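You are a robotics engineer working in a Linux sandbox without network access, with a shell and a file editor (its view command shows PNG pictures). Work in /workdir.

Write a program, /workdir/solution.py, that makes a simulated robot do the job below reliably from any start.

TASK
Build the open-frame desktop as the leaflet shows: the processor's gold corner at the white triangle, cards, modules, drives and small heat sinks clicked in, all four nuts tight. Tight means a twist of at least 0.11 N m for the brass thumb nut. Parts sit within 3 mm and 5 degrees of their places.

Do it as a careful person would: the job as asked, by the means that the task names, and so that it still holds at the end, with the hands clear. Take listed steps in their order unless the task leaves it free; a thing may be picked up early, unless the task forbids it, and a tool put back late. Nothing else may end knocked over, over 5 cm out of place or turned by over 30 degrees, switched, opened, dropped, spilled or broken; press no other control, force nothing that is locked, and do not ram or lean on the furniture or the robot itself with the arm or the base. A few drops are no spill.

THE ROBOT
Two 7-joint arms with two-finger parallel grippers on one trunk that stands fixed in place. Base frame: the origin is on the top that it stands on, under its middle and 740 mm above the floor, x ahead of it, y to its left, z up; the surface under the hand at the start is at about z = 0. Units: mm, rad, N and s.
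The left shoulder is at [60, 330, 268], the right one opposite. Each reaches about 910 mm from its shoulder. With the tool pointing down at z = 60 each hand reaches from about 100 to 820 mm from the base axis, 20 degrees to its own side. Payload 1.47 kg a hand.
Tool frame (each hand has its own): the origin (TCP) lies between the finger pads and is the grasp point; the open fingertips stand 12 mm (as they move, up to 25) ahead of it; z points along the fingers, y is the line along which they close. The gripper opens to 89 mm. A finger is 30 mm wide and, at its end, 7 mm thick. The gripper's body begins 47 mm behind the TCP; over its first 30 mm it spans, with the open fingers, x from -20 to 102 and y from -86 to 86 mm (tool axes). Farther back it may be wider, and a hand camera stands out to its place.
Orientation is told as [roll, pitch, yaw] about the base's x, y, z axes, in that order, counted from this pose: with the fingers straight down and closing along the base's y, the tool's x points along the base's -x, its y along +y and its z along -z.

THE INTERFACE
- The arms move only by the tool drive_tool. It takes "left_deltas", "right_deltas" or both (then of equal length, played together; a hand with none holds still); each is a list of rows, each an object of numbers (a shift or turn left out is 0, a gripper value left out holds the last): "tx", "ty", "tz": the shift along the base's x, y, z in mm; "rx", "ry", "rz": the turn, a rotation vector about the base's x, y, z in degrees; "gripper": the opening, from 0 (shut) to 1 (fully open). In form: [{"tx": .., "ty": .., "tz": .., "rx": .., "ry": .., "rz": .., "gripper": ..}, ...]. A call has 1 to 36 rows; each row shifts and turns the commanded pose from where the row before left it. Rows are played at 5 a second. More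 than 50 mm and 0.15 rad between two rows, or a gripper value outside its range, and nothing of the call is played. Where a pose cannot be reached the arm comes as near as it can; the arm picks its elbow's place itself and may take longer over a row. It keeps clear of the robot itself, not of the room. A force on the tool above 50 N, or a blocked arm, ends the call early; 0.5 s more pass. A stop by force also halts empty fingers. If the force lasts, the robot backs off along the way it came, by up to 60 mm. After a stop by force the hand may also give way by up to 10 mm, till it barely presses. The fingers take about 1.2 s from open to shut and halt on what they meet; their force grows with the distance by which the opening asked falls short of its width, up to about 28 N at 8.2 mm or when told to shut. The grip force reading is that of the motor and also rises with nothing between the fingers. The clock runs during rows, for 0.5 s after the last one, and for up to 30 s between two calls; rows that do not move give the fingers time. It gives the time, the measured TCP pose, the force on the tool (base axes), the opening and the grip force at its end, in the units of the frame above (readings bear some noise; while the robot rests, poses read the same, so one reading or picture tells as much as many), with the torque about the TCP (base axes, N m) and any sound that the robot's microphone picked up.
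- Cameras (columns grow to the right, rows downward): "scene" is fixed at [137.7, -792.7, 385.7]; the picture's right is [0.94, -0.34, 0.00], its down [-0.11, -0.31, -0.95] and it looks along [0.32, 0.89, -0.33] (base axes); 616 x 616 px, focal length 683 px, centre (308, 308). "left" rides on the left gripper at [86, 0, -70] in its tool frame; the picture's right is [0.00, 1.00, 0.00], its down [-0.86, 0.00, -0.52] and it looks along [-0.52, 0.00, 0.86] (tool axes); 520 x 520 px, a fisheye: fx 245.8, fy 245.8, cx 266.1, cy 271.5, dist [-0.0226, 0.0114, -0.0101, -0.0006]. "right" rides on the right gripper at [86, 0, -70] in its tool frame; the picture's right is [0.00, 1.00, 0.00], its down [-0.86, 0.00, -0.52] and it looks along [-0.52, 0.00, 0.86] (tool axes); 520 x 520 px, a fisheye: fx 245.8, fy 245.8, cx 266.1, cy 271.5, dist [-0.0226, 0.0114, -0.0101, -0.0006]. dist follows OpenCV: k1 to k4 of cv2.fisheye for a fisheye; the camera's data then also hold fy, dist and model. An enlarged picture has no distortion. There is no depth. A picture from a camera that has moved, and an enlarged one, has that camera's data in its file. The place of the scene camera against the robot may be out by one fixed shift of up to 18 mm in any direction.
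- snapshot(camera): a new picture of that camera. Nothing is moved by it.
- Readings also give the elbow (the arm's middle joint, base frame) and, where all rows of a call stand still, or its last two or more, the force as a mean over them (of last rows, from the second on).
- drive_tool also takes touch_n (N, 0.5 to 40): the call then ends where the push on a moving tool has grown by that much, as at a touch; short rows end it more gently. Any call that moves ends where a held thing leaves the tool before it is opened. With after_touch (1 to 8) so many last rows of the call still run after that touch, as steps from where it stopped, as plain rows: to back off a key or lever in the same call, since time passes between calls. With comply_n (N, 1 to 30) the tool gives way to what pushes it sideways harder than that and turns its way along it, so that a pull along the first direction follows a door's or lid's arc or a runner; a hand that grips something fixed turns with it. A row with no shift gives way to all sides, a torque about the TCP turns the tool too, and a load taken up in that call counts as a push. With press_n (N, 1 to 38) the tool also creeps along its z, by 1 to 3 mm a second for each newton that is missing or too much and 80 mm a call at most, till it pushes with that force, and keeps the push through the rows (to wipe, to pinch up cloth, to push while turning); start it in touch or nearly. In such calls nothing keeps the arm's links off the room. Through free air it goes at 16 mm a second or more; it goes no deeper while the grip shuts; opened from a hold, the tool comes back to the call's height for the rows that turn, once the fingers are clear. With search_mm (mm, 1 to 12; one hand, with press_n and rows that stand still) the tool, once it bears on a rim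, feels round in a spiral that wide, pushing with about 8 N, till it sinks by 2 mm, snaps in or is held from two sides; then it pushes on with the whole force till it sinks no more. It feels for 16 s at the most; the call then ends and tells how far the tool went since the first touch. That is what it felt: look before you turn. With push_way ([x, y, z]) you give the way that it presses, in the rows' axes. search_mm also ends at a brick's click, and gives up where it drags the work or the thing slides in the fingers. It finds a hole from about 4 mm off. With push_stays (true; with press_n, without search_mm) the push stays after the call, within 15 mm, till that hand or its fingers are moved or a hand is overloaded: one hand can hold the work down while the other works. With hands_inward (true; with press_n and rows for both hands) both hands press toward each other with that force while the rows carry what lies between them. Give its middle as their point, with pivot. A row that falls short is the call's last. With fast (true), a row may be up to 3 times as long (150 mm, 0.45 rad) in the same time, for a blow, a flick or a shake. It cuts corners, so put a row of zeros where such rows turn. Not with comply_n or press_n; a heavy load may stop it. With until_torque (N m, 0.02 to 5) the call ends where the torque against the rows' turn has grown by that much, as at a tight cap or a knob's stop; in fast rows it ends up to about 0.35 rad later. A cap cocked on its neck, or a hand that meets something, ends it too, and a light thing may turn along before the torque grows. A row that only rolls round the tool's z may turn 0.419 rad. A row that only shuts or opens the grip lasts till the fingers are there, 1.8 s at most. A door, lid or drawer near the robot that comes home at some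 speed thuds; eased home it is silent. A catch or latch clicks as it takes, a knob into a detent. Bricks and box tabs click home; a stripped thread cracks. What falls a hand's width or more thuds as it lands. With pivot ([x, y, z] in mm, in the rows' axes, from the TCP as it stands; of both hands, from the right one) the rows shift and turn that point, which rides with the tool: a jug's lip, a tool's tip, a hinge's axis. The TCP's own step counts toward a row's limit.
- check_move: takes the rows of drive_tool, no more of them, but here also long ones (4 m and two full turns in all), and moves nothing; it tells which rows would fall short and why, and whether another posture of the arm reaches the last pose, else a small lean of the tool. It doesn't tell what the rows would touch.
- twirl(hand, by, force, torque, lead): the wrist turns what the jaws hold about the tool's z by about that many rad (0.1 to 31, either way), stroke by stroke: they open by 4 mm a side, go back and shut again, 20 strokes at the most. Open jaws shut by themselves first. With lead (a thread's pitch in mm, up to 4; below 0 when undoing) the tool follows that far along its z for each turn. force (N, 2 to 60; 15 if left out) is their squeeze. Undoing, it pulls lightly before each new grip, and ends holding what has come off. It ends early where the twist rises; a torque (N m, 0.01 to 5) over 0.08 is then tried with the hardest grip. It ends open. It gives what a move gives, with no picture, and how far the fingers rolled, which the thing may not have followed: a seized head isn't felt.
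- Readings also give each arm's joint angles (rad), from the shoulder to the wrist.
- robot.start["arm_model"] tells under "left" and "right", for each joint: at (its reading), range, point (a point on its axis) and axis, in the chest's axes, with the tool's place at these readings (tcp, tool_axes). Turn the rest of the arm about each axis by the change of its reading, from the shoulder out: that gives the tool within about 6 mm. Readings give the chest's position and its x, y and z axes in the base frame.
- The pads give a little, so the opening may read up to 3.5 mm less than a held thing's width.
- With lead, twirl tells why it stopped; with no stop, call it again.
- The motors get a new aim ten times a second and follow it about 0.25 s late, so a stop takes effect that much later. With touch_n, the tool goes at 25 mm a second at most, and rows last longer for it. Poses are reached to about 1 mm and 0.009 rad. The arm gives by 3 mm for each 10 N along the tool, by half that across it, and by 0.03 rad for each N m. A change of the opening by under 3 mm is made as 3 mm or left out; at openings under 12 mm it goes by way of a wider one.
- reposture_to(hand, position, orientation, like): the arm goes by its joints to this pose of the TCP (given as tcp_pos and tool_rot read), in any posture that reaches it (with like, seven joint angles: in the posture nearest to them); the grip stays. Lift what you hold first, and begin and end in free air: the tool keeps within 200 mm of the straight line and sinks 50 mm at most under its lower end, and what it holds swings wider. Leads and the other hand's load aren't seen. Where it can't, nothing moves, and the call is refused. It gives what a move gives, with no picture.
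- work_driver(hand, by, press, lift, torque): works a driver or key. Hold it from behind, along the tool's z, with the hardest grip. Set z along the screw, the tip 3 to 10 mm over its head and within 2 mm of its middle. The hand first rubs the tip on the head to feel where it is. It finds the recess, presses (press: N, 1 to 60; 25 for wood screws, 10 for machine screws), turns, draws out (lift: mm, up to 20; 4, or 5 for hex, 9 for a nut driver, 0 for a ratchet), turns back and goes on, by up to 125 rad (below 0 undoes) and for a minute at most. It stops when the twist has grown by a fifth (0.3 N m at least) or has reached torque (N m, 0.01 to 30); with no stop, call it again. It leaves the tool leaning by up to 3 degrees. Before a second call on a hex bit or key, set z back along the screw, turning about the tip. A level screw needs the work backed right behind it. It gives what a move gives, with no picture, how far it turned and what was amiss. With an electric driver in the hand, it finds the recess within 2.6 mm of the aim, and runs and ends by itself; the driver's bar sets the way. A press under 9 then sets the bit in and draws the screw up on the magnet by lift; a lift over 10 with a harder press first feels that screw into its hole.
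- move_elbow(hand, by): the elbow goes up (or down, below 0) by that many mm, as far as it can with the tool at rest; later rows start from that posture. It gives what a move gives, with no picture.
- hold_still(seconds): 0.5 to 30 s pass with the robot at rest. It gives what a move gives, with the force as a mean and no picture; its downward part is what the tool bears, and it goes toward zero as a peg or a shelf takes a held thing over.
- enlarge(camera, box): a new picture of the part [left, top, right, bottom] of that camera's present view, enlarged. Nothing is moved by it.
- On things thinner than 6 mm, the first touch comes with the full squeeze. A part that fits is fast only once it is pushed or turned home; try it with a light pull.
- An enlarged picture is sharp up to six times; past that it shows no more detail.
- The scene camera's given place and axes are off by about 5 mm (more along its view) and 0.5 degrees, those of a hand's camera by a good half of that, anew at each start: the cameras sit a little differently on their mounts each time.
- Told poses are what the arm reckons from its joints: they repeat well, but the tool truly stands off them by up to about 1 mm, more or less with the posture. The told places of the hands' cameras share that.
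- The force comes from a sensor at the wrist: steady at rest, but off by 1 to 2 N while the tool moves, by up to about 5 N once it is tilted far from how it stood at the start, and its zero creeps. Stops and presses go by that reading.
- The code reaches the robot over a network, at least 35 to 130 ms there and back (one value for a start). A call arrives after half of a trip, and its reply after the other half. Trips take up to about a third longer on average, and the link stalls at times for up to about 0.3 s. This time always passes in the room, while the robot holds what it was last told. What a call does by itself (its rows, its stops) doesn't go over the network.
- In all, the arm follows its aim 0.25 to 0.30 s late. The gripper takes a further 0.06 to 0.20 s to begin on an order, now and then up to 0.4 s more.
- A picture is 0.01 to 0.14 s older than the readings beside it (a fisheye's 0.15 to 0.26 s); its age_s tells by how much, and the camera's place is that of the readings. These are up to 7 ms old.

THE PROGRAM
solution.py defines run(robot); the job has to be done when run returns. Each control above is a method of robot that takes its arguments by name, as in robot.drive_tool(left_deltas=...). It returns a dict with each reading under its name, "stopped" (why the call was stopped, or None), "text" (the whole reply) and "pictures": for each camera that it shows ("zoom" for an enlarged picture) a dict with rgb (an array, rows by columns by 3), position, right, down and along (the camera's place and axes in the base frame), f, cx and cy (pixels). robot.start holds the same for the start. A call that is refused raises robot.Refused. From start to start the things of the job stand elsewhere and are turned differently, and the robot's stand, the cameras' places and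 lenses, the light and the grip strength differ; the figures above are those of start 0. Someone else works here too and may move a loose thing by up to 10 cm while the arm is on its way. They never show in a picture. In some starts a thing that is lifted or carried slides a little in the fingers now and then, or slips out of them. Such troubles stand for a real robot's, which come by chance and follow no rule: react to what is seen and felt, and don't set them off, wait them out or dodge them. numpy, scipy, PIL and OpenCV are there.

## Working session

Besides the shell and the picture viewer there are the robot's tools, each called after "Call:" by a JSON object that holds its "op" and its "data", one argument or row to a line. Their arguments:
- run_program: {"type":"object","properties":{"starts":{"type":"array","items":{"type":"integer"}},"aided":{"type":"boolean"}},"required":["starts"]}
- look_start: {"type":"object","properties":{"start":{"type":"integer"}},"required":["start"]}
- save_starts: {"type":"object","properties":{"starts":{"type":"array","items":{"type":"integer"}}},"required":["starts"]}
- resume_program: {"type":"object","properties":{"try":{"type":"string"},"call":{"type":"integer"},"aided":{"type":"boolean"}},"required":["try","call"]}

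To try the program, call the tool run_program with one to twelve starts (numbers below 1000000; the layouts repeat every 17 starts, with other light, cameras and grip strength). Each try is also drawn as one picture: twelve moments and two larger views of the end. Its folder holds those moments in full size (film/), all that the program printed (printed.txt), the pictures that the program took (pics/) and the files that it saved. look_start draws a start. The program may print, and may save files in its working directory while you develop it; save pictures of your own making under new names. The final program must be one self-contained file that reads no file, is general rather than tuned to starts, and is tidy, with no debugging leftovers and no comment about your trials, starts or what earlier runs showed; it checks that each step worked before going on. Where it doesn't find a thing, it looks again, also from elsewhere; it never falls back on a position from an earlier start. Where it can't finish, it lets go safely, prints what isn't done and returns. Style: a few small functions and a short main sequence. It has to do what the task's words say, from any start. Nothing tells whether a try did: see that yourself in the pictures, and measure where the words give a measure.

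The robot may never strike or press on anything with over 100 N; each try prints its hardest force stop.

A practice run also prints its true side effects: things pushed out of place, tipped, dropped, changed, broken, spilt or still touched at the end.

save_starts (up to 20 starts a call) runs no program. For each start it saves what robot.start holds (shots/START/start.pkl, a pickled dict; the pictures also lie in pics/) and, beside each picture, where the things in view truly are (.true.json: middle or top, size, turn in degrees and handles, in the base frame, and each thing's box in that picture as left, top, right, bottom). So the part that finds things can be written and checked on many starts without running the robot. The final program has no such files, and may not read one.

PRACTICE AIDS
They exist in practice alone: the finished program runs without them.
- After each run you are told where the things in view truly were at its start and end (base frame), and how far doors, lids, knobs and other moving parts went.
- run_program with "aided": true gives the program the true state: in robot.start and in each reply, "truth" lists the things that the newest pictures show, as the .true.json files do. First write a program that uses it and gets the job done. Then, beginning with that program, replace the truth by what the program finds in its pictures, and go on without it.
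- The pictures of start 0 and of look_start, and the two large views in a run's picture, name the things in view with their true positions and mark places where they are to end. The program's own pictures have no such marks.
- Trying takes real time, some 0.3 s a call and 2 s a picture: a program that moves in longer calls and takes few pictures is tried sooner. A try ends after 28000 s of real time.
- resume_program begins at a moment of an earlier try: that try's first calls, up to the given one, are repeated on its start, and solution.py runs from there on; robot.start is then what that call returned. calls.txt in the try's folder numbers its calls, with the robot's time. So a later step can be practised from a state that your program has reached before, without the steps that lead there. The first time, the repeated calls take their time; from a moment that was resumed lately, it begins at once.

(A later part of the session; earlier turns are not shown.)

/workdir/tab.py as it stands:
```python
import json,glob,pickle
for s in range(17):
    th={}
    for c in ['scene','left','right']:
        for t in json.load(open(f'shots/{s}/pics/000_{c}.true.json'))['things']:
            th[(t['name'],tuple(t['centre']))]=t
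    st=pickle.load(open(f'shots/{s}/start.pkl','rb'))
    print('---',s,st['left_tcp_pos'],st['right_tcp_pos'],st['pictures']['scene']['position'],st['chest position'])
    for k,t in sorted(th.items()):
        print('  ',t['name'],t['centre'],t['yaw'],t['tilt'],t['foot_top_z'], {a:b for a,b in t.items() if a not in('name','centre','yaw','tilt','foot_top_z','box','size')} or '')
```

```bash
cd /workdir; python3 tab.py | tail -n +130; ls -R runs/003_start0; cat runs/003_start0/calls.txt
```

```text
   orange disk drive [423.0, -310.0, 61.0] -82.0 0 [8.0, 114.0] 
   power module [550.0, -180.0, 7.0] 15.0 90 [0.0, 13.0] 
   processor [365.0, -185.0, 20.0] -82.0 0 [18.0, 23.0] 
   processor cooler [268.0, -265.0, 13.0] -93.0 0 [0.0, 26.0] 
   purple disk drive [378.0, -316.0, 61.0] -82.0 0 [8.0, 114.0] 
   regulator heat sink [240.0, -344.0, 8.0] 104.0 90 [0.0, 16.0] 
   teal disk drive [467.0, -303.0, 61.0] -82.0 0 [8.0, 114.0] 
--- 8 [326.1, 327.4, 355.6] [461.9, -29.2, 309.8] [-145.1  -16.5 1444.2] [-0.1, 0.1, 268.0]
   brass thumb nut [127.0, -10.0, 6.0] -107.0 0 [0.0, 11.0] 
   chipset heat sink [397.0, -201.0, 7.0] 23.0 0 [0.0, 14.0] 
   computer frame [376.0, 218.0, 40.0] -93.0 0 [0.0, 80.0] 
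   cooler fan [136.0, 76.0, 8.0] 162.0 0 [0.0, 15.0] 
   flash module [577.0, -82.0, 30.0] -101.0 0 [8.0, 52.0] 
   graphics card [239.0, 561.0, 44.0] -62.0 1 [8.0, 80.0] 
   memory stick [263.0, 520.0, 26.0] -62.0 0 [8.0, 44.0] 
   memory stick [284.0, 481.0, 26.0] -62.0 0 [8.0, 44.0] 
   network card [138.0, 582.0, 13.0] 118.0 92 [0.0, 27.0] 
   orange disk drive [519.0, -195.0, 61.0] -101.0 0 [8.0, 114.0] 
   power module [563.0, -125.0, 29.0] -101.0 0 [8.0, 50.0] 
   processor [505.0, -57.0, 20.0] -101.0 0 [18.0, 23.0] 
   processor cooler [128.0, -163.0, 13.0] -44.0 0 [0.0, 26.0] 
   purple disk drive [474.0, -186.0, 61.0] -101.0 0 [8.0, 114.0] 
   regulator heat sink [268.0, -181.0, 8.0] 108.0 90 [0.0, 16.0] 
   teal disk drive [563.0, -203.0, 61.0] -101.0 0 [8.0, 114.0] 
--- 9 [425.7, 181.6, 259.8] [432.1, -166.0, 294.8] [-88.1  12.1 768.9] [-0.1, 0.1, 268.0]
   chipset heat sink [251.0, -304.0, 7.0] -73.0 0 [0.0, 14.0] 
   coin cell [504.0, -110.0, 18.0] -90.0 6 [7.0, 29.0] 
   computer frame [329.0, 121.0, 40.0] -83.0 0 [0.0, 80.0] 
   cooler fan [239.0, -125.0, 8.0] -82.0 0 [0.0, 15.0] 
   flash module [505.0, -155.0, 30.0] -90.0 0 [8.0, 52.0] 
   graphics card [383.0, 450.0, 44.0] -88.0 1 [8.0, 80.0] 
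   memory stick [387.0, 402.0, 26.0] -87.0 0 [8.0, 44.0] 
   memory stick [389.0, 359.0, 26.0] -87.0 0 [8.0, 44.0] 
   network card [386.0, 515.0, 19.0] -55.0 93 [0.0, 37.0] 
   orange disk drive [470.0, -277.0, 61.0] -90.0 0 [8.0, 114.0] 
   power module [589.0, -184.0, 7.0] 4.0 90 [0.0, 13.0] 
   processor [430.0, -145.0, 20.0] -90.0 0 [18.0, 23.0] 
   processor cooler [114.0, -135.0, 13.0] 9.0 0 [0.0, 26.0] 
   purple disk drive [425.0, -277.0, 61.0] -90.0 0 [8.0, 114.0] 
   regulator heat sink [316.0, -333.0, 8.0] 78.0 90 [0.0, 16.0] 
   teal disk drive [515.0, -277.0, 61.0] -90.0 0 [8.0, 114.0] 
--- 10 [432.8, 163.4, 299.2] [354.8, -165.9, 342.6] [  24.9  -76.5 1073.1] [0.0, 0.1, 268.0]
   chipset heat sink [186.0, -388.0, 7.0] -4.0 0 [0.0, 14.0] 
   coin cell [498.0, -204.0, 18.0] -87.0 6 [7.0, 29.0] 
   computer frame [299.0, 92.0, 40.0] -3.0 0 [0.0, 80.0] 
   cooler fan [470.0, -130.0, 8.0] -90.0 0 [0.0, 15.0] 
   flash module [501.0, -249.0, 30.0] -87.0 0 [8.0, 52.0] 
   graphics card [412.0, 398.0, 44.0] -90.0 1 [8.0, 80.0] 
   memory stick [413.0, 351.0, 26.0] -90.0 0 [8.0, 44.0] 
   memory stick [414.0, 307.0, 26.0] -90.0 0 [8.0, 44.0] 
   network card [428.0, 446.0, 44.0] -90.0 1 [8.0, 80.0] 
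   orange disk drive [473.0, -373.0, 61.0] -87.0 0 [8.0, 114.0] 
   power module [499.0, -294.0, 29.0] -87.0 0 [8.0, 50.0] 
   processor [426.0, -243.0, 20.0] -87.0 0 [18.0, 23.0] 
   processor cooler [338.0, -158.0, 13.0] -78.0 0 [0.0, 26.0] 
   purple disk drive [428.0, -375.0, 61.0] -87.0 0 [8.0, 114.0] 
   regulator heat sink [309.0, -336.0, 11.0] -63.0 0 [0.0, 22.0] 
   teal disk drive [518.0, -370.0, 61.0] -87.0 0 [8.0, 114.0] 
--- 11 [499.7, 425.1, 253.9] [388.5, -49.7, 291.3] [-91.6  15.1 766.7] [-0.0, 0.0, 268.2]
   chipset heat sink [136.0, -268.0, 7.0] -62.0 0 [0.0, 14.0] 
   coin cell [544.0, -110.0, 18.0] -111.0 6 [7.0, 29.0] 
   computer frame [304.0, 192.0, 40.0] -87.0 0 [0.0, 80.0] 
   cooler fan [288.0, -96.0, 8.0] -54.0 0 [0.0, 15.0] 
   flash module [529.0, -152.0, 30.0] -111.0 0 [8.0, 52.0] 
   graphics card [261.0, 520.0, 44.0] -95.0 1 [8.0, 80.0] 
   memory stick [254.0, 429.0, 26.0] -95.0 0 [8.0, 44.0] 
   memory stick [258.0, 472.0, 26.0] -95.0 0 [8.0, 44.0] 
   network card [354.0, 571.0, 13.0] 22.0 90 [4.0, 22.0] 
   orange disk drive [453.0, -254.0, 61.0] -111.0 0 [8.0, 114.0] 
   power module [508.0, -192.0, 29.0] -111.0 0 [8.0, 50.0] 
   processor [462.0, -116.0, 20.0] -111.0 0 [18.0, 23.0] 
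   processor cooler [96.0, -193.0, 13.0] 101.0 0 [0.0, 26.0] 
   purple disk drive [411.0, -238.0, 61.0] -111.0 0 [8.0, 114.0] 
   regulator heat sink [323.0, -267.0, 11.0] -71.0 0 [0.0, 22.0] 
   teal disk drive [495.0, -270.0, 61.0] -111.0 0 [8.0, 114.0] 
--- 12 [401.6, 229.5, 263.6] [381.3, -90.3, 353.3] [-86.3  10.3 770.2] [0.0, -0.0, 267.9]
   chipset heat sink [146.0, -277.0, 7.0] -148.0 0 [0.0, 14.0] 
   coin cell [513.0, -133.0, 18.0] -94.0 6 [7.0, 29.0] 
   computer frame [292.0, 115.0, 40.0] 10.0 0 [0.0, 80.0] 
   cooler fan [292.0, -227.0, 8.0] 85.0 0 [0.0, 15.0] 
   flash module [511.0, -178.0, 30.0] -94.0 0 [8.0, 52.0] 
   graphics card [252.0, 418.0, 44.0] -97.0 1 [8.0, 80.0] 
   memory stick [243.0, 327.0, 26.0] -97.0 0 [8.0, 44.0] 
   memory stick [248.0, 371.0, 26.0] -97.0 0 [8.0, 44.0] 
   network card [527.0, 490.0, 8.0] -73.0 90 [-2.0, 18.0] 
   orange disk drive [468.0, -298.0, 61.0] -94.0 0 [8.0, 114.0] 
   power module [503.0, -223.0, 29.0] -94.0 0 [8.0, 50.0] 
   processor [437.0, -163.0, 20.0] -94.0 0 [18.0, 23.0] 
   processor cooler [598.0, -244.0, 13.0] 3.0 0 [0.0, 26.0] 
   purple disk drive [423.0, -295.0, 61.0] -94.0 0 [8.0, 114.0] 
   regulator heat sink [364.0, -256.0, 11.0] -74.0 0 [0.0, 22.0] 
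   teal disk drive [513.0, -300.0, 61.0] -94.0 0 [8.0, 114.0] 
--- 13 [418.9, 196.1, 290.5] [365.4, -140.9, 353.2] [  30.6 -749.6  389.2] [-0.2, 0.0, 267.9]
   chipset heat sink [152.0, -294.0, 7.0] -36.0 0 [0.0, 14.0] 
   coin cell [516.0, -129.0, 18.0] -78.0 6 [7.0, 29.0] 
   computer frame [310.0, 138.0, 40.0] 86.0 0 [0.0, 80.0] 
   cooler fan [330.0, -200.0, 8.0] -95.0 0 [0.0, 15.0] 
   flash module [526.0, -173.0, 30.0] -78.0 0 [8.0, 52.0] 
   graphics card [343.0, 457.0, 44.0] -90.0 1 [8.0, 80.0] 
   memory stick [345.0, 365.0, 26.0] -90.0 0 [8.0, 44.0] 
   memory stick [345.0, 409.0, 26.0] -90.0 0 [8.0, 44.0] 
   network card [393.0, 555.0, 11.0] 90.0 95 [-3.0, 24.0] 
   orange disk drive [517.0, -299.0, 61.0] -78.0 0 [8.0, 114.0] 
   power module [579.0, -197.0, 9.0] 12.0 97 [0.0, 18.0] 
   processor [451.0, -178.0, 20.0] -78.0 0 [18.0, 23.0] 
   processor cooler [176.0, -115.0, 13.0] 41.0 0 [0.0, 26.0] 
   purple disk drive [473.0, -308.0, 61.0] -78.0 0 [8.0, 114.0] 
   regulator heat sink [217.0, -319.0, 8.0] 96.0 90 [0.0, 16.0] 
   teal disk drive [561.0, -290.0, 61.0] -78.0 0 [8.0, 114.0] 
--- 14 [434.2, 161.5, 281.0] [374.8, -114.8, 310.8] [  26.3  -30.6 1048.4] [0.1, 0.0, 268.0]
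   chipset heat sink [191.0, -323.0, 7.0] -119.0 0 [0.0, 14.0] 
   coin cell [454.0, -160.0, 18.0] -90.0 6 [7.0, 29.0] 
   computer frame [338.0, 96.0, 40.0] -91.0 0 [0.0, 80.0] 
   cooler fan [157.0, -201.0, 8.0] -57.0 0 [0.0, 15.0] 
   flash module [455.0, -205.0, 30.0] -90.0 0 [8.0, 52.0] 
   graphics card [274.0, 408.0, 44.0] -89.0 1 [8.0, 80.0] 
   memory stick [277.0, 360.0, 26.0] -89.0 0 [8.0, 44.0] 
   memory stick [278.0, 316.0, 26.0] -89.0 0 [8.0, 44.0] 
   network card [367.0, 457.0, 12.0] 1.0 86 [-1.0, 25.0] 
   orange disk drive [420.0, -327.0, 61.0] -90.0 0 [8.0, 114.0] 
   power module [540.0, -201.0, 7.0] 141.0 90 [0.0, 13.0] 
   processor [380.0, -195.0, 20.0] -90.0 0 [18.0, 23.0] 
   processor cooler [107.0, 20.0, 13.0] -168.0 0 [0.0, 26.0] 
   purple disk drive [375.0, -327.0, 61.0] -90.0 0 [8.0, 114.0] 
   regulator heat sink [287.0, -362.0, 8.0] -59.0 90 [0.0, 16.0] 
   teal disk drive [465.0, -327.0, 61.0] -90.0 0 [8.0, 114.0] 
--- 15 [404.2, 224.5, 291.5] [361.6, -149.9, 333.5] [  41.1 -702.4  530.3] [0.1, 0.0, 268.1]
   chipset heat sink [277.0, -308.0, 7.0] 75.0 0 [0.0, 14.0] 
   coin cell [560.0, -135.0, 18.0] -95.0 6 [7.0, 29.0] 
   computer frame [370.0, 135.0, 40.0] -88.0 0 [0.0, 80.0] 
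   cooler fan [171.0, -306.0, 8.0] -108.0 0 [0.0, 15.0] 
   flash module [557.0, -180.0, 30.0] -95.0 0 [8.0, 52.0] 
   graphics card [463.0, 465.0, 11.0] -5.0 92 [0.0, 23.0] 
   memory stick [333.0, 369.0, 26.0] -95.0 0 [8.0, 44.0] 
   memory stick [337.0, 413.0, 26.0] -95.0 0 [8.0, 44.0] 
   network card [398.0, 512.0, 40.0] 178.0 10 [-3.0, 83.0] 
   orange disk drive [511.0, -298.0, 61.0] -95.0 0 [8.0, 114.0] 
   power module [548.0, -224.0, 29.0] -95.0 0 [8.0, 50.0] 
   processor [483.0, -163.0, 20.0] -95.0 0 [18.0, 23.0] 
   processor cooler [317.0, -106.0, 13.0] 41.0 0 [0.0, 26.0] 
   purple disk drive [466.0, -294.0, 61.0] -95.0 0 [8.0, 114.0] 
   regulator heat sink [354.0, -294.0, 8.0] -61.0 90 [0.0, 16.0] 
   teal disk drive [556.0, -302.0, 61.0] -95.0 0 [8.0, 114.0] 
--- 16 [375.4, 269.4, 313.9] [386.8, -60.4, 333.4] [  68.7 -750.7  455.5] [-0.1, -0.1, 268.0]
   chipset heat sink [213.0, -175.0, 7.0] -137.0 0 [0.0, 14.0] 
   coin cell [520.0, -128.0, 18.0] -92.0 6 [7.0, 29.0] 
   computer frame [386.0, 144.0, 40.0] -90.0 0 [0.0, 80.0] 
   cooler fan [317.0, -205.0, 8.0] -65.0 0 [0.0, 15.0] 
   flash module [519.0, -173.0, 30.0] -92.0 0 [8.0, 52.0] 
   graphics card [526.0, 479.0, 8.0] -117.0 90 [-2.0, 18.0] 
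   memory stick [345.0, 365.0, 26.0] -90.0 0 [8.0, 44.0] 
   memory stick [345.0, 409.0, 26.0] -90.0 0 [8.0, 44.0] 
   network card [362.0, 547.0, 8.0] -57.0 81 [-11.0, 27.0] 
   orange disk drive [480.0, -293.0, 61.0] -92.0 0 [8.0, 114.0] 
   power module [513.0, -218.0, 29.0] -92.0 0 [8.0, 50.0] 
   processor [445.0, -160.0, 20.0] -92.0 0 [18.0, 23.0] 
   processor cooler [313.0, -99.0, 13.0] 176.0 0 [0.0, 26.0] 
   purple disk drive [435.0, -292.0, 61.0] -92.0 0 [8.0, 114.0] 
   regulator heat sink [271.0, -341.0, 8.0] 124.0 90 [0.0, 16.0] 
   teal disk drive [525.0, -295.0, 61.0] -92.0 0 [8.0, 114.0] 
runs/003_start0:
calls.txt
film
film.png
pics
printed.txt
solution.py

runs/003_start0/film:
00_0s.png
01_0s.png
02_0s.png
03_0s.png
04_0s.png
05_0s.png
06_1s.png
07_1s.png
08_1s.png
09_1s.png
10_1s.png
11_1s.png

runs/003_start0/pics:
000_left.json
000_left.png
000_right.json
000_right.png
000_scene.json
000_scene.png
001_zoom.json
001_zoom.png
002_zoom.json
002_zoom.png
003_zoom.json
003_zoom.png
004_zoom.json
004_zoom.png
1 0.1 s enlarge
2 0.2 s enlarge
3 0.3 s enlarge
4 0.5 s enlarge
```

View /workdir/runs/003_start0/film.png

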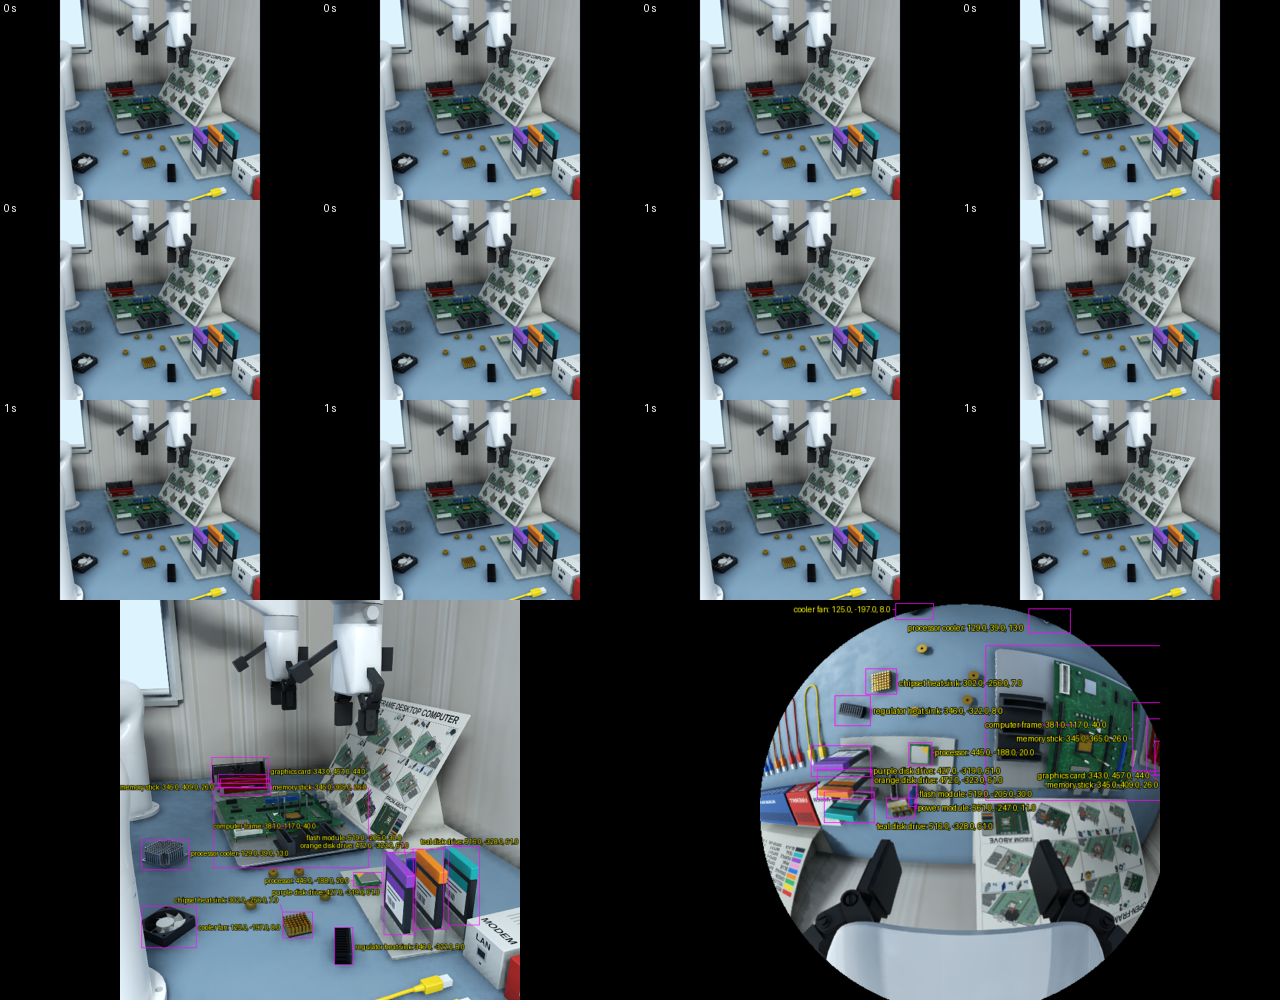

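View /workdir/runs/003_start0/pics/001_zoom.png

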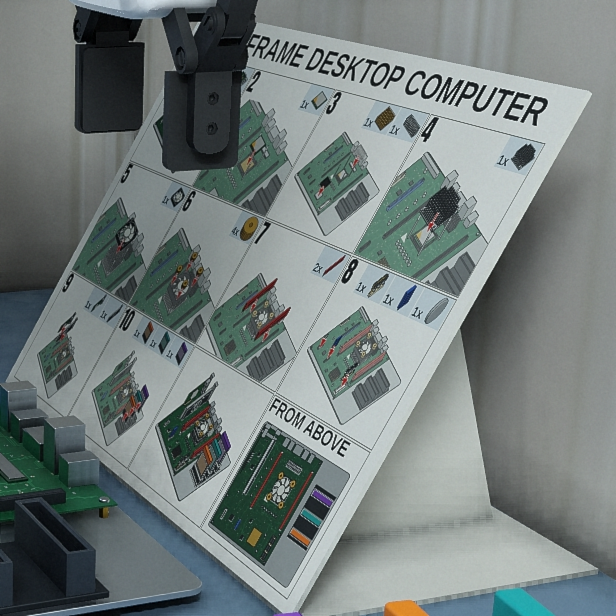

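View /workdir/runs/003_start0/pics/004_zoom.png

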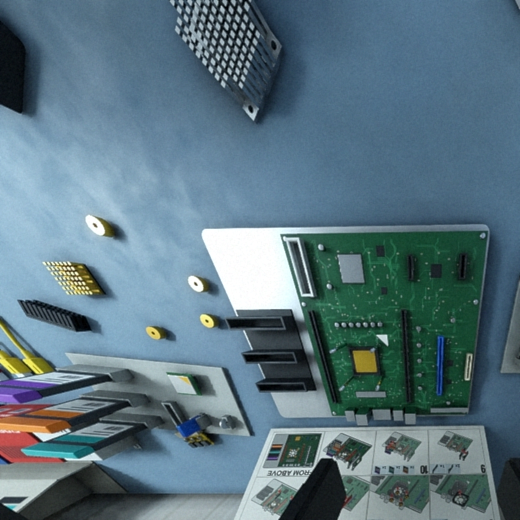

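```bash
cd /workdir; cat > solution.py <<'E'
def run(robot):
    r=robot.drive_tool(left_deltas=[{'tx':10,'ty':-20,'tz':10}]*3, right_deltas=[{'ty':-30}]*3)
    print(r['text'], r['pictures'].keys())
    r=robot.drive_tool(left_deltas=[{'ry':-5}]*4)
    print(r['text'], r['pictures'].keys())
    r=robot.snapshot(camera='left')
    print(r['text'])
    for y in (150,230,310):
      for x in (110,190,270,350):
        r=robot.enlarge(camera='left',box=[x,y,x+90,y+90])
        print(r['text'])
E
```

```text
(no output)
```

Call:
{"op": "run_program", "data": {
  "starts": [0]
}}

```text
start 0: the program ran to its end; ended at 5 s after 15 calls; force stops 0; side effects: none; picture: runs/004_start0/film.png
truly, at the start (base frame, mm): computer frame middle [381.0, 117.0, 40.0], turned -89.0 degrees; processor middle [445.0, -188.0, 20.0], turned -96.0 degrees; processor cooler middle [129.0, 39.0, 13.0], turned -136.0 degrees; cooler fan middle [125.0, -197.0, 8.0], turned -49.0 degrees; network card middle [368.0, 556.0, 11.0], turned 95.0 degrees; graphics card middle [343.0, 457.0, 44.0], turned -90.0 degrees; memory stick middle [345.0, 409.0, 26.0], turned -90.0 degrees; memory stick middle [345.0, 365.0, 26.0], turned -90.0 degrees; teal disk drive middle [516.0, -328.0, 61.0], turned -96.0 degrees; orange disk drive middle [472.0, -323.0, 61.0], turned -96.0 degrees; purple disk drive middle [427.0, -319.0, 61.0], turned -96.0 degrees; power module middle [561.0, -247.0, 11.0], turned -26.0 degrees; flash module middle [519.0, -205.0, 30.0], turned -96.0 degrees; coin cell middle [522.0, -161.0, 18.0], turned -96.0 degrees; chipset heat sink middle [302.0, -256.0, 7.0], turned -180.0 degrees; regulator heat sink middle [346.0, -322.0, 8.0], turned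 -111.0 degrees
truly, at the end (base frame, mm): computer frame middle [381.0, 117.0, 40.0], turned -89.0 degrees; processor middle [445.0, -188.0, 20.0], turned -96.0 degrees; processor cooler middle [129.0, 39.0, 13.0], turned -136.0 degrees; cooler fan middle [125.0, -197.0, 8.0], turned -49.0 degrees; network card middle [368.0, 556.0, 11.0], turned 95.0 degrees; graphics card middle [343.0, 457.0, 44.0], turned -90.0 degrees; memory stick middle [345.0, 409.0, 26.0], turned -90.0 degrees; memory stick middle [345.0, 365.0, 26.0], turned -90.0 degrees; teal disk drive middle [516.0, -328.0, 61.0], turned -96.0 degrees; orange disk drive middle [472.0, -323.0, 61.0], turned -96.0 degrees; purple disk drive middle [427.0, -319.0, 61.0], turned -96.0 degrees; power module middle [561.0, -247.0, 11.0], turned -26.0 degrees; flash module middle [519.0, -205.0, 30.0], turned -96.0 degrees; coin cell middle [522.0, -161.0, 18.0], turned -96.0 degrees; chipset heat sink middle [302.0, -256.0, 7.0], turned -180.0 degrees; regulator heat sink middle [346.0, -322.0, 8.0], turned -111.0 degrees
time: 2.0
left_tcp_pos: [443.4, 148.6, 297.1]
left_tool_rot: [-0.002, 0.0, 0.003]
left_contact_force: [-0.2, 0.2, 0.0]
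left_ft_torque: [-0.02, -0.03, 0.0]
left_finger_gap: 88.8
left_grasp_force: 0.0
left_joint angles: [0.873, -0.202, -0.393, 2.04, -0.079, 1.29, -2.63]
left_elbow: [68.1, 352.1, 565.2]
right_tcp_pos: [449.5, -198.4, 265.9]
right_tool_rot: [0.0, 0.002, 0.002]
right_contact_force: [0.1, 0.1, -0.1]
right_ft_torque: [-0.01, 0.02, 0.0]
right_finger_gap: 88.8
right_grasp_force: 0.1
right_joint angles: [0.417, -0.218, -0.084, 2.161, -0.019, 1.199, -2.801]
right_elbow: [51.1, -339.0, 564.9]
left joints allow a turn about the tool's z of: [0.349, -5.76]
right joints allow a turn about the tool's z of: [5.934, -0.175]
chest position: [0.2, -0.1, 268.0]
chest axes: [[1.0, 0.0, 0.0], [0.0, 1.0, 0.0], [0.0, 0.0, 1.0]] dict_keys([])
time: 3.5
left_tcp_pos: [442.6, 149.0, 296.5]
left_tool_rot: [-0.003, -0.347, 0.004]
left_contact_force: [-1.6, 1.0, 0.1]
left_ft_torque: [-0.13, -0.22, -0.04]
left_finger_gap: 88.8
left_grasp_force: 0.0
left_joint angles: [0.82, -0.433, -0.264, 2.346, -0.361, 0.946, -2.402]
left_elbow: [16.9, 395.9, 554.9]
right_tcp_pos: [449.4, -198.5, 265.9]
right_tool_rot: [0.0, 0.002, 0.002]
right_contact_force: [0.0, 0.1, -0.1]
right_ft_torque: [-0.01, 0.0, 0.0]
right_finger_gap: 88.8
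right_grasp_force: 0.1
right_joint angles: [0.417, -0.218, -0.086, 2.161, -0.019, 1.199, -2.801]
right_elbow: [51.1, -339.0, 564.9]
left joints allow a turn about the tool's z of: [1.222, -6.283]
chest position: [0.2, -0.1, 268.0]
chest axes: [[1.0, 0.0, 0.0], [0.0, 1.0, 0.0], [0.0, 0.0, 1.0]] dict_keys([])
taken
3.78 times; it has an f, cx and cy of its own
4.86 times; it has an f, cx and cy of its own
4.73 times; it has an f, cx and cy of its own
3.38 times; it has an f, cx and cy of its own
4.39 times; it has an f, cx and cy of its own
5.51 times; it has an f, cx and cy of its own
5.38 times; it has an f, cx and cy of its own
4.01 times; it has an f, cx and cy of its own
3.69 times; it has an f, cx and cy of its own
4.74 times; it has an f, cx and cy of its own
4.60 times; it has an f, cx and cy of its own
3.29 times; it has an f, cx and cy of its own
```

```bash
cd /workdir; ls runs/004_start0/pics; mkdir -p v; cat > util.py <<'E'
import json,glob,numpy as np,cv2
def load(p):
    p=p.replace('.png','').replace('.json','')
    d=json.load(open(p+'.json')); d={k:(np.array(v) if isinstance(v,list) else v) for k,v in d.items()}
    d['rgb']=cv2.imread(p+'.png')[:,:,::-1].copy(); return d
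def save(p,im): cv2.imwrite(p,np.ascontiguousarray(im[:,:,::-1]) if im.ndim==3 else im)
def project(c,P):
    P=np.asarray(P,float); R=np.array([c['right'],c['down'],c['along']]); q=(P-c['position'])@R.T
    if c.get('model')=='fisheye':
        r=np.hypot(q[...,0],q[...,1]); th=np.arctan2(r,q[...,2]); k=c['dist']
        td=th*(1+k[0]*th**2+k[1]*th**4+k[2]*th**6+k[3]*th**8); s=td/np.maximum(r,1e-9)
        return np.stack([c['cx']+c['f']*s*q[...,0],c['cy']+c['fy']*s*q[...,1]],-1)
    z=np.where(q[...,2]>1e-6,q[...,2],1e-6)
    return np.stack([c['cx']+c['f']*q[...,0]/z,c['cy']+c['f']*q[...,1]/z],-1)
def tile(ims,n):
    h=max(i.shape[0] for i in ims); w=max(i.shape[1] for i in ims)
    o=np.zeros((h*((len(ims)+n-1)//n),w*n,3),np.uint8)
    for k,i in enumerate(ims):
        if i.ndim==2: i=np.dstack([i]*3)
        o[k//n*h:k//n*h+i.shape[0],k%n*w:k%n*w+i.shape[1]]=i
    return o
E
python3 -c "
from util import *
fs=sorted(glob.glob('runs/004_start0/pics/*zoom.png'))
cs=[load(f) for f in fs]
c0=cs[5]
# stitch into one pinhole
big=dict(c0); big['f']=1100; big['cx']=1000; big['cy']=700
v,u=np.mgrid[0:1500,0:2000]
D=c0['along']+((u-1000)/1100)[...,None]*c0['right']+((v-700)/1100)[...,None]*c0['down']
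out=np.zeros((1500,2000,3),np.uint8)
for c in cs:
    uv=project(c,c['position']+D*100).astype(np.float32)
    ok=(uv>0).all(-1)&(uv<519).all(-1)
    out[ok]=cv2.remap(c['rgb'],uv[...,0],uv[...,1],cv2.INTER_CUBIC)[ok]
save('v/a.png',out[::-1,::-1])
"
```

```text
000_left.json
000_left.png
000_right.json
000_right.png
000_scene.json
000_scene.png
003_left.json
003_left.png
004_zoom.json
004_zoom.png
005_zoom.json
005_zoom.png
006_zoom.json
006_zoom.png
007_zoom.json
007_zoom.png
008_zoom.json
008_zoom.png
009_zoom.json
009_zoom.png
010_zoom.json
010_zoom.png
011_zoom.json
011_zoom.png
012_zoom.json
012_zoom.png
013_zoom.json
013_zoom.png
014_zoom.json
014_zoom.png
015_zoom.json
015_zoom.png
```

View /workdir/v/a.png

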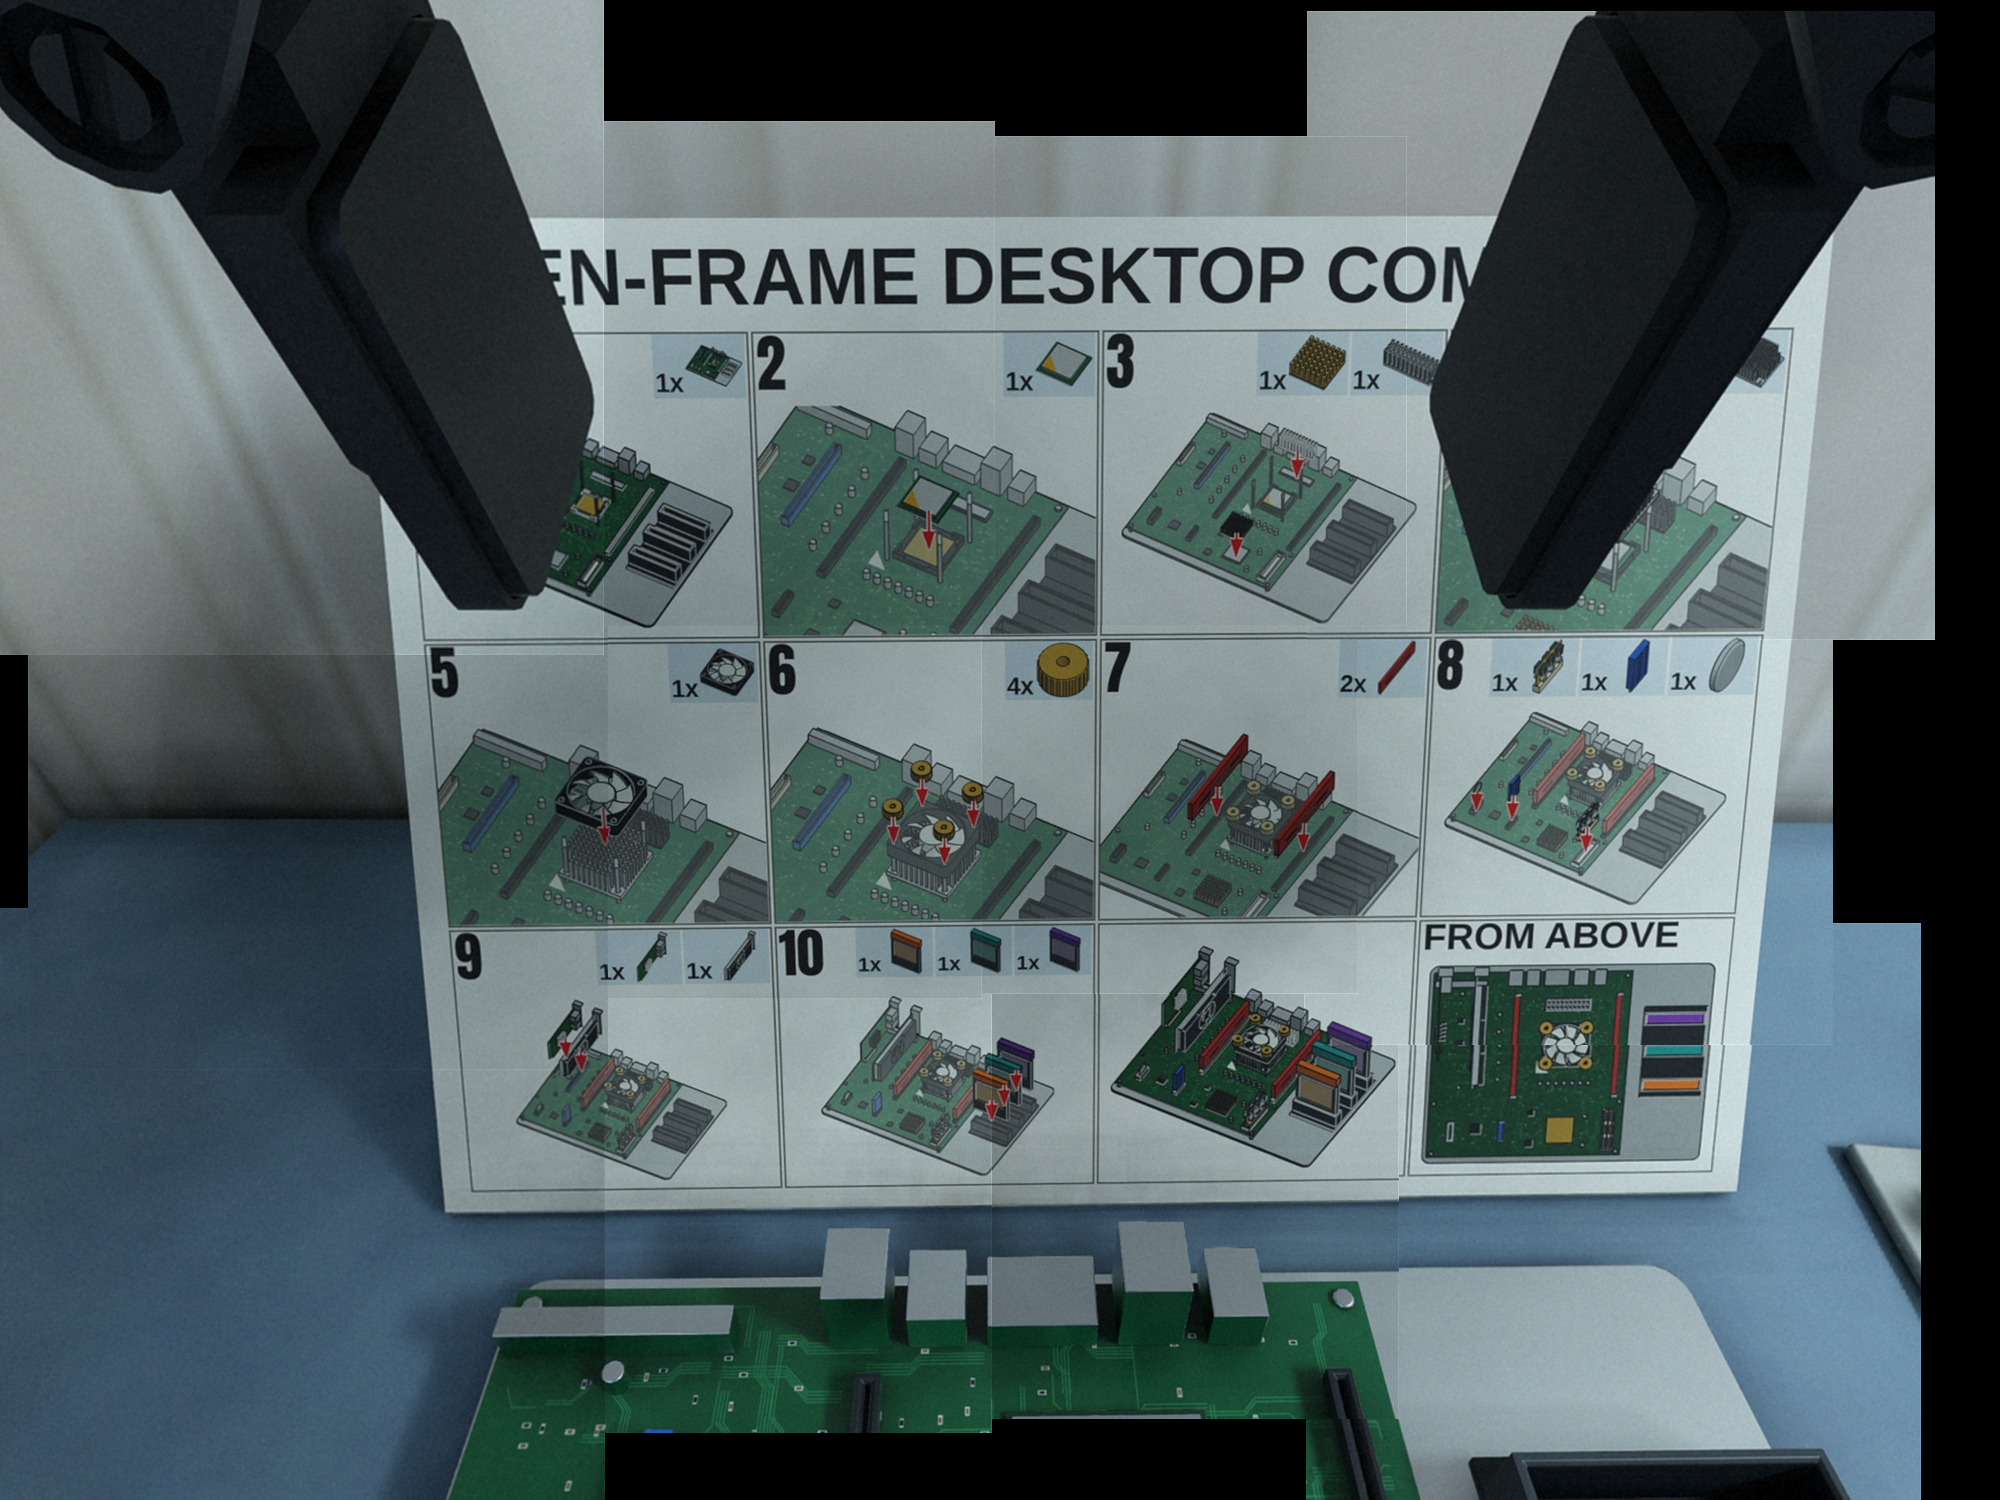

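```bash
cd /workdir; python3 -c "
from util import *
import pickle
S=[pickle.load(open(f'shots/{s}/start.pkl','rb')) for s in range(17)]
def lab(im,s):
    im=im.copy(); cv2.putText(im,str(s),(5,30),0,1,(255,255,0),2); return im
save('v/a.png',tile([lab(S[s]['pictures']['scene']['rgb'],s) for s in range(2,11)],3))
save('v/b.png',tile([lab(S[s]['pictures']['scene']['rgb'],s) for s in range(11,17)],3))
"
```

```text
(no output)
```

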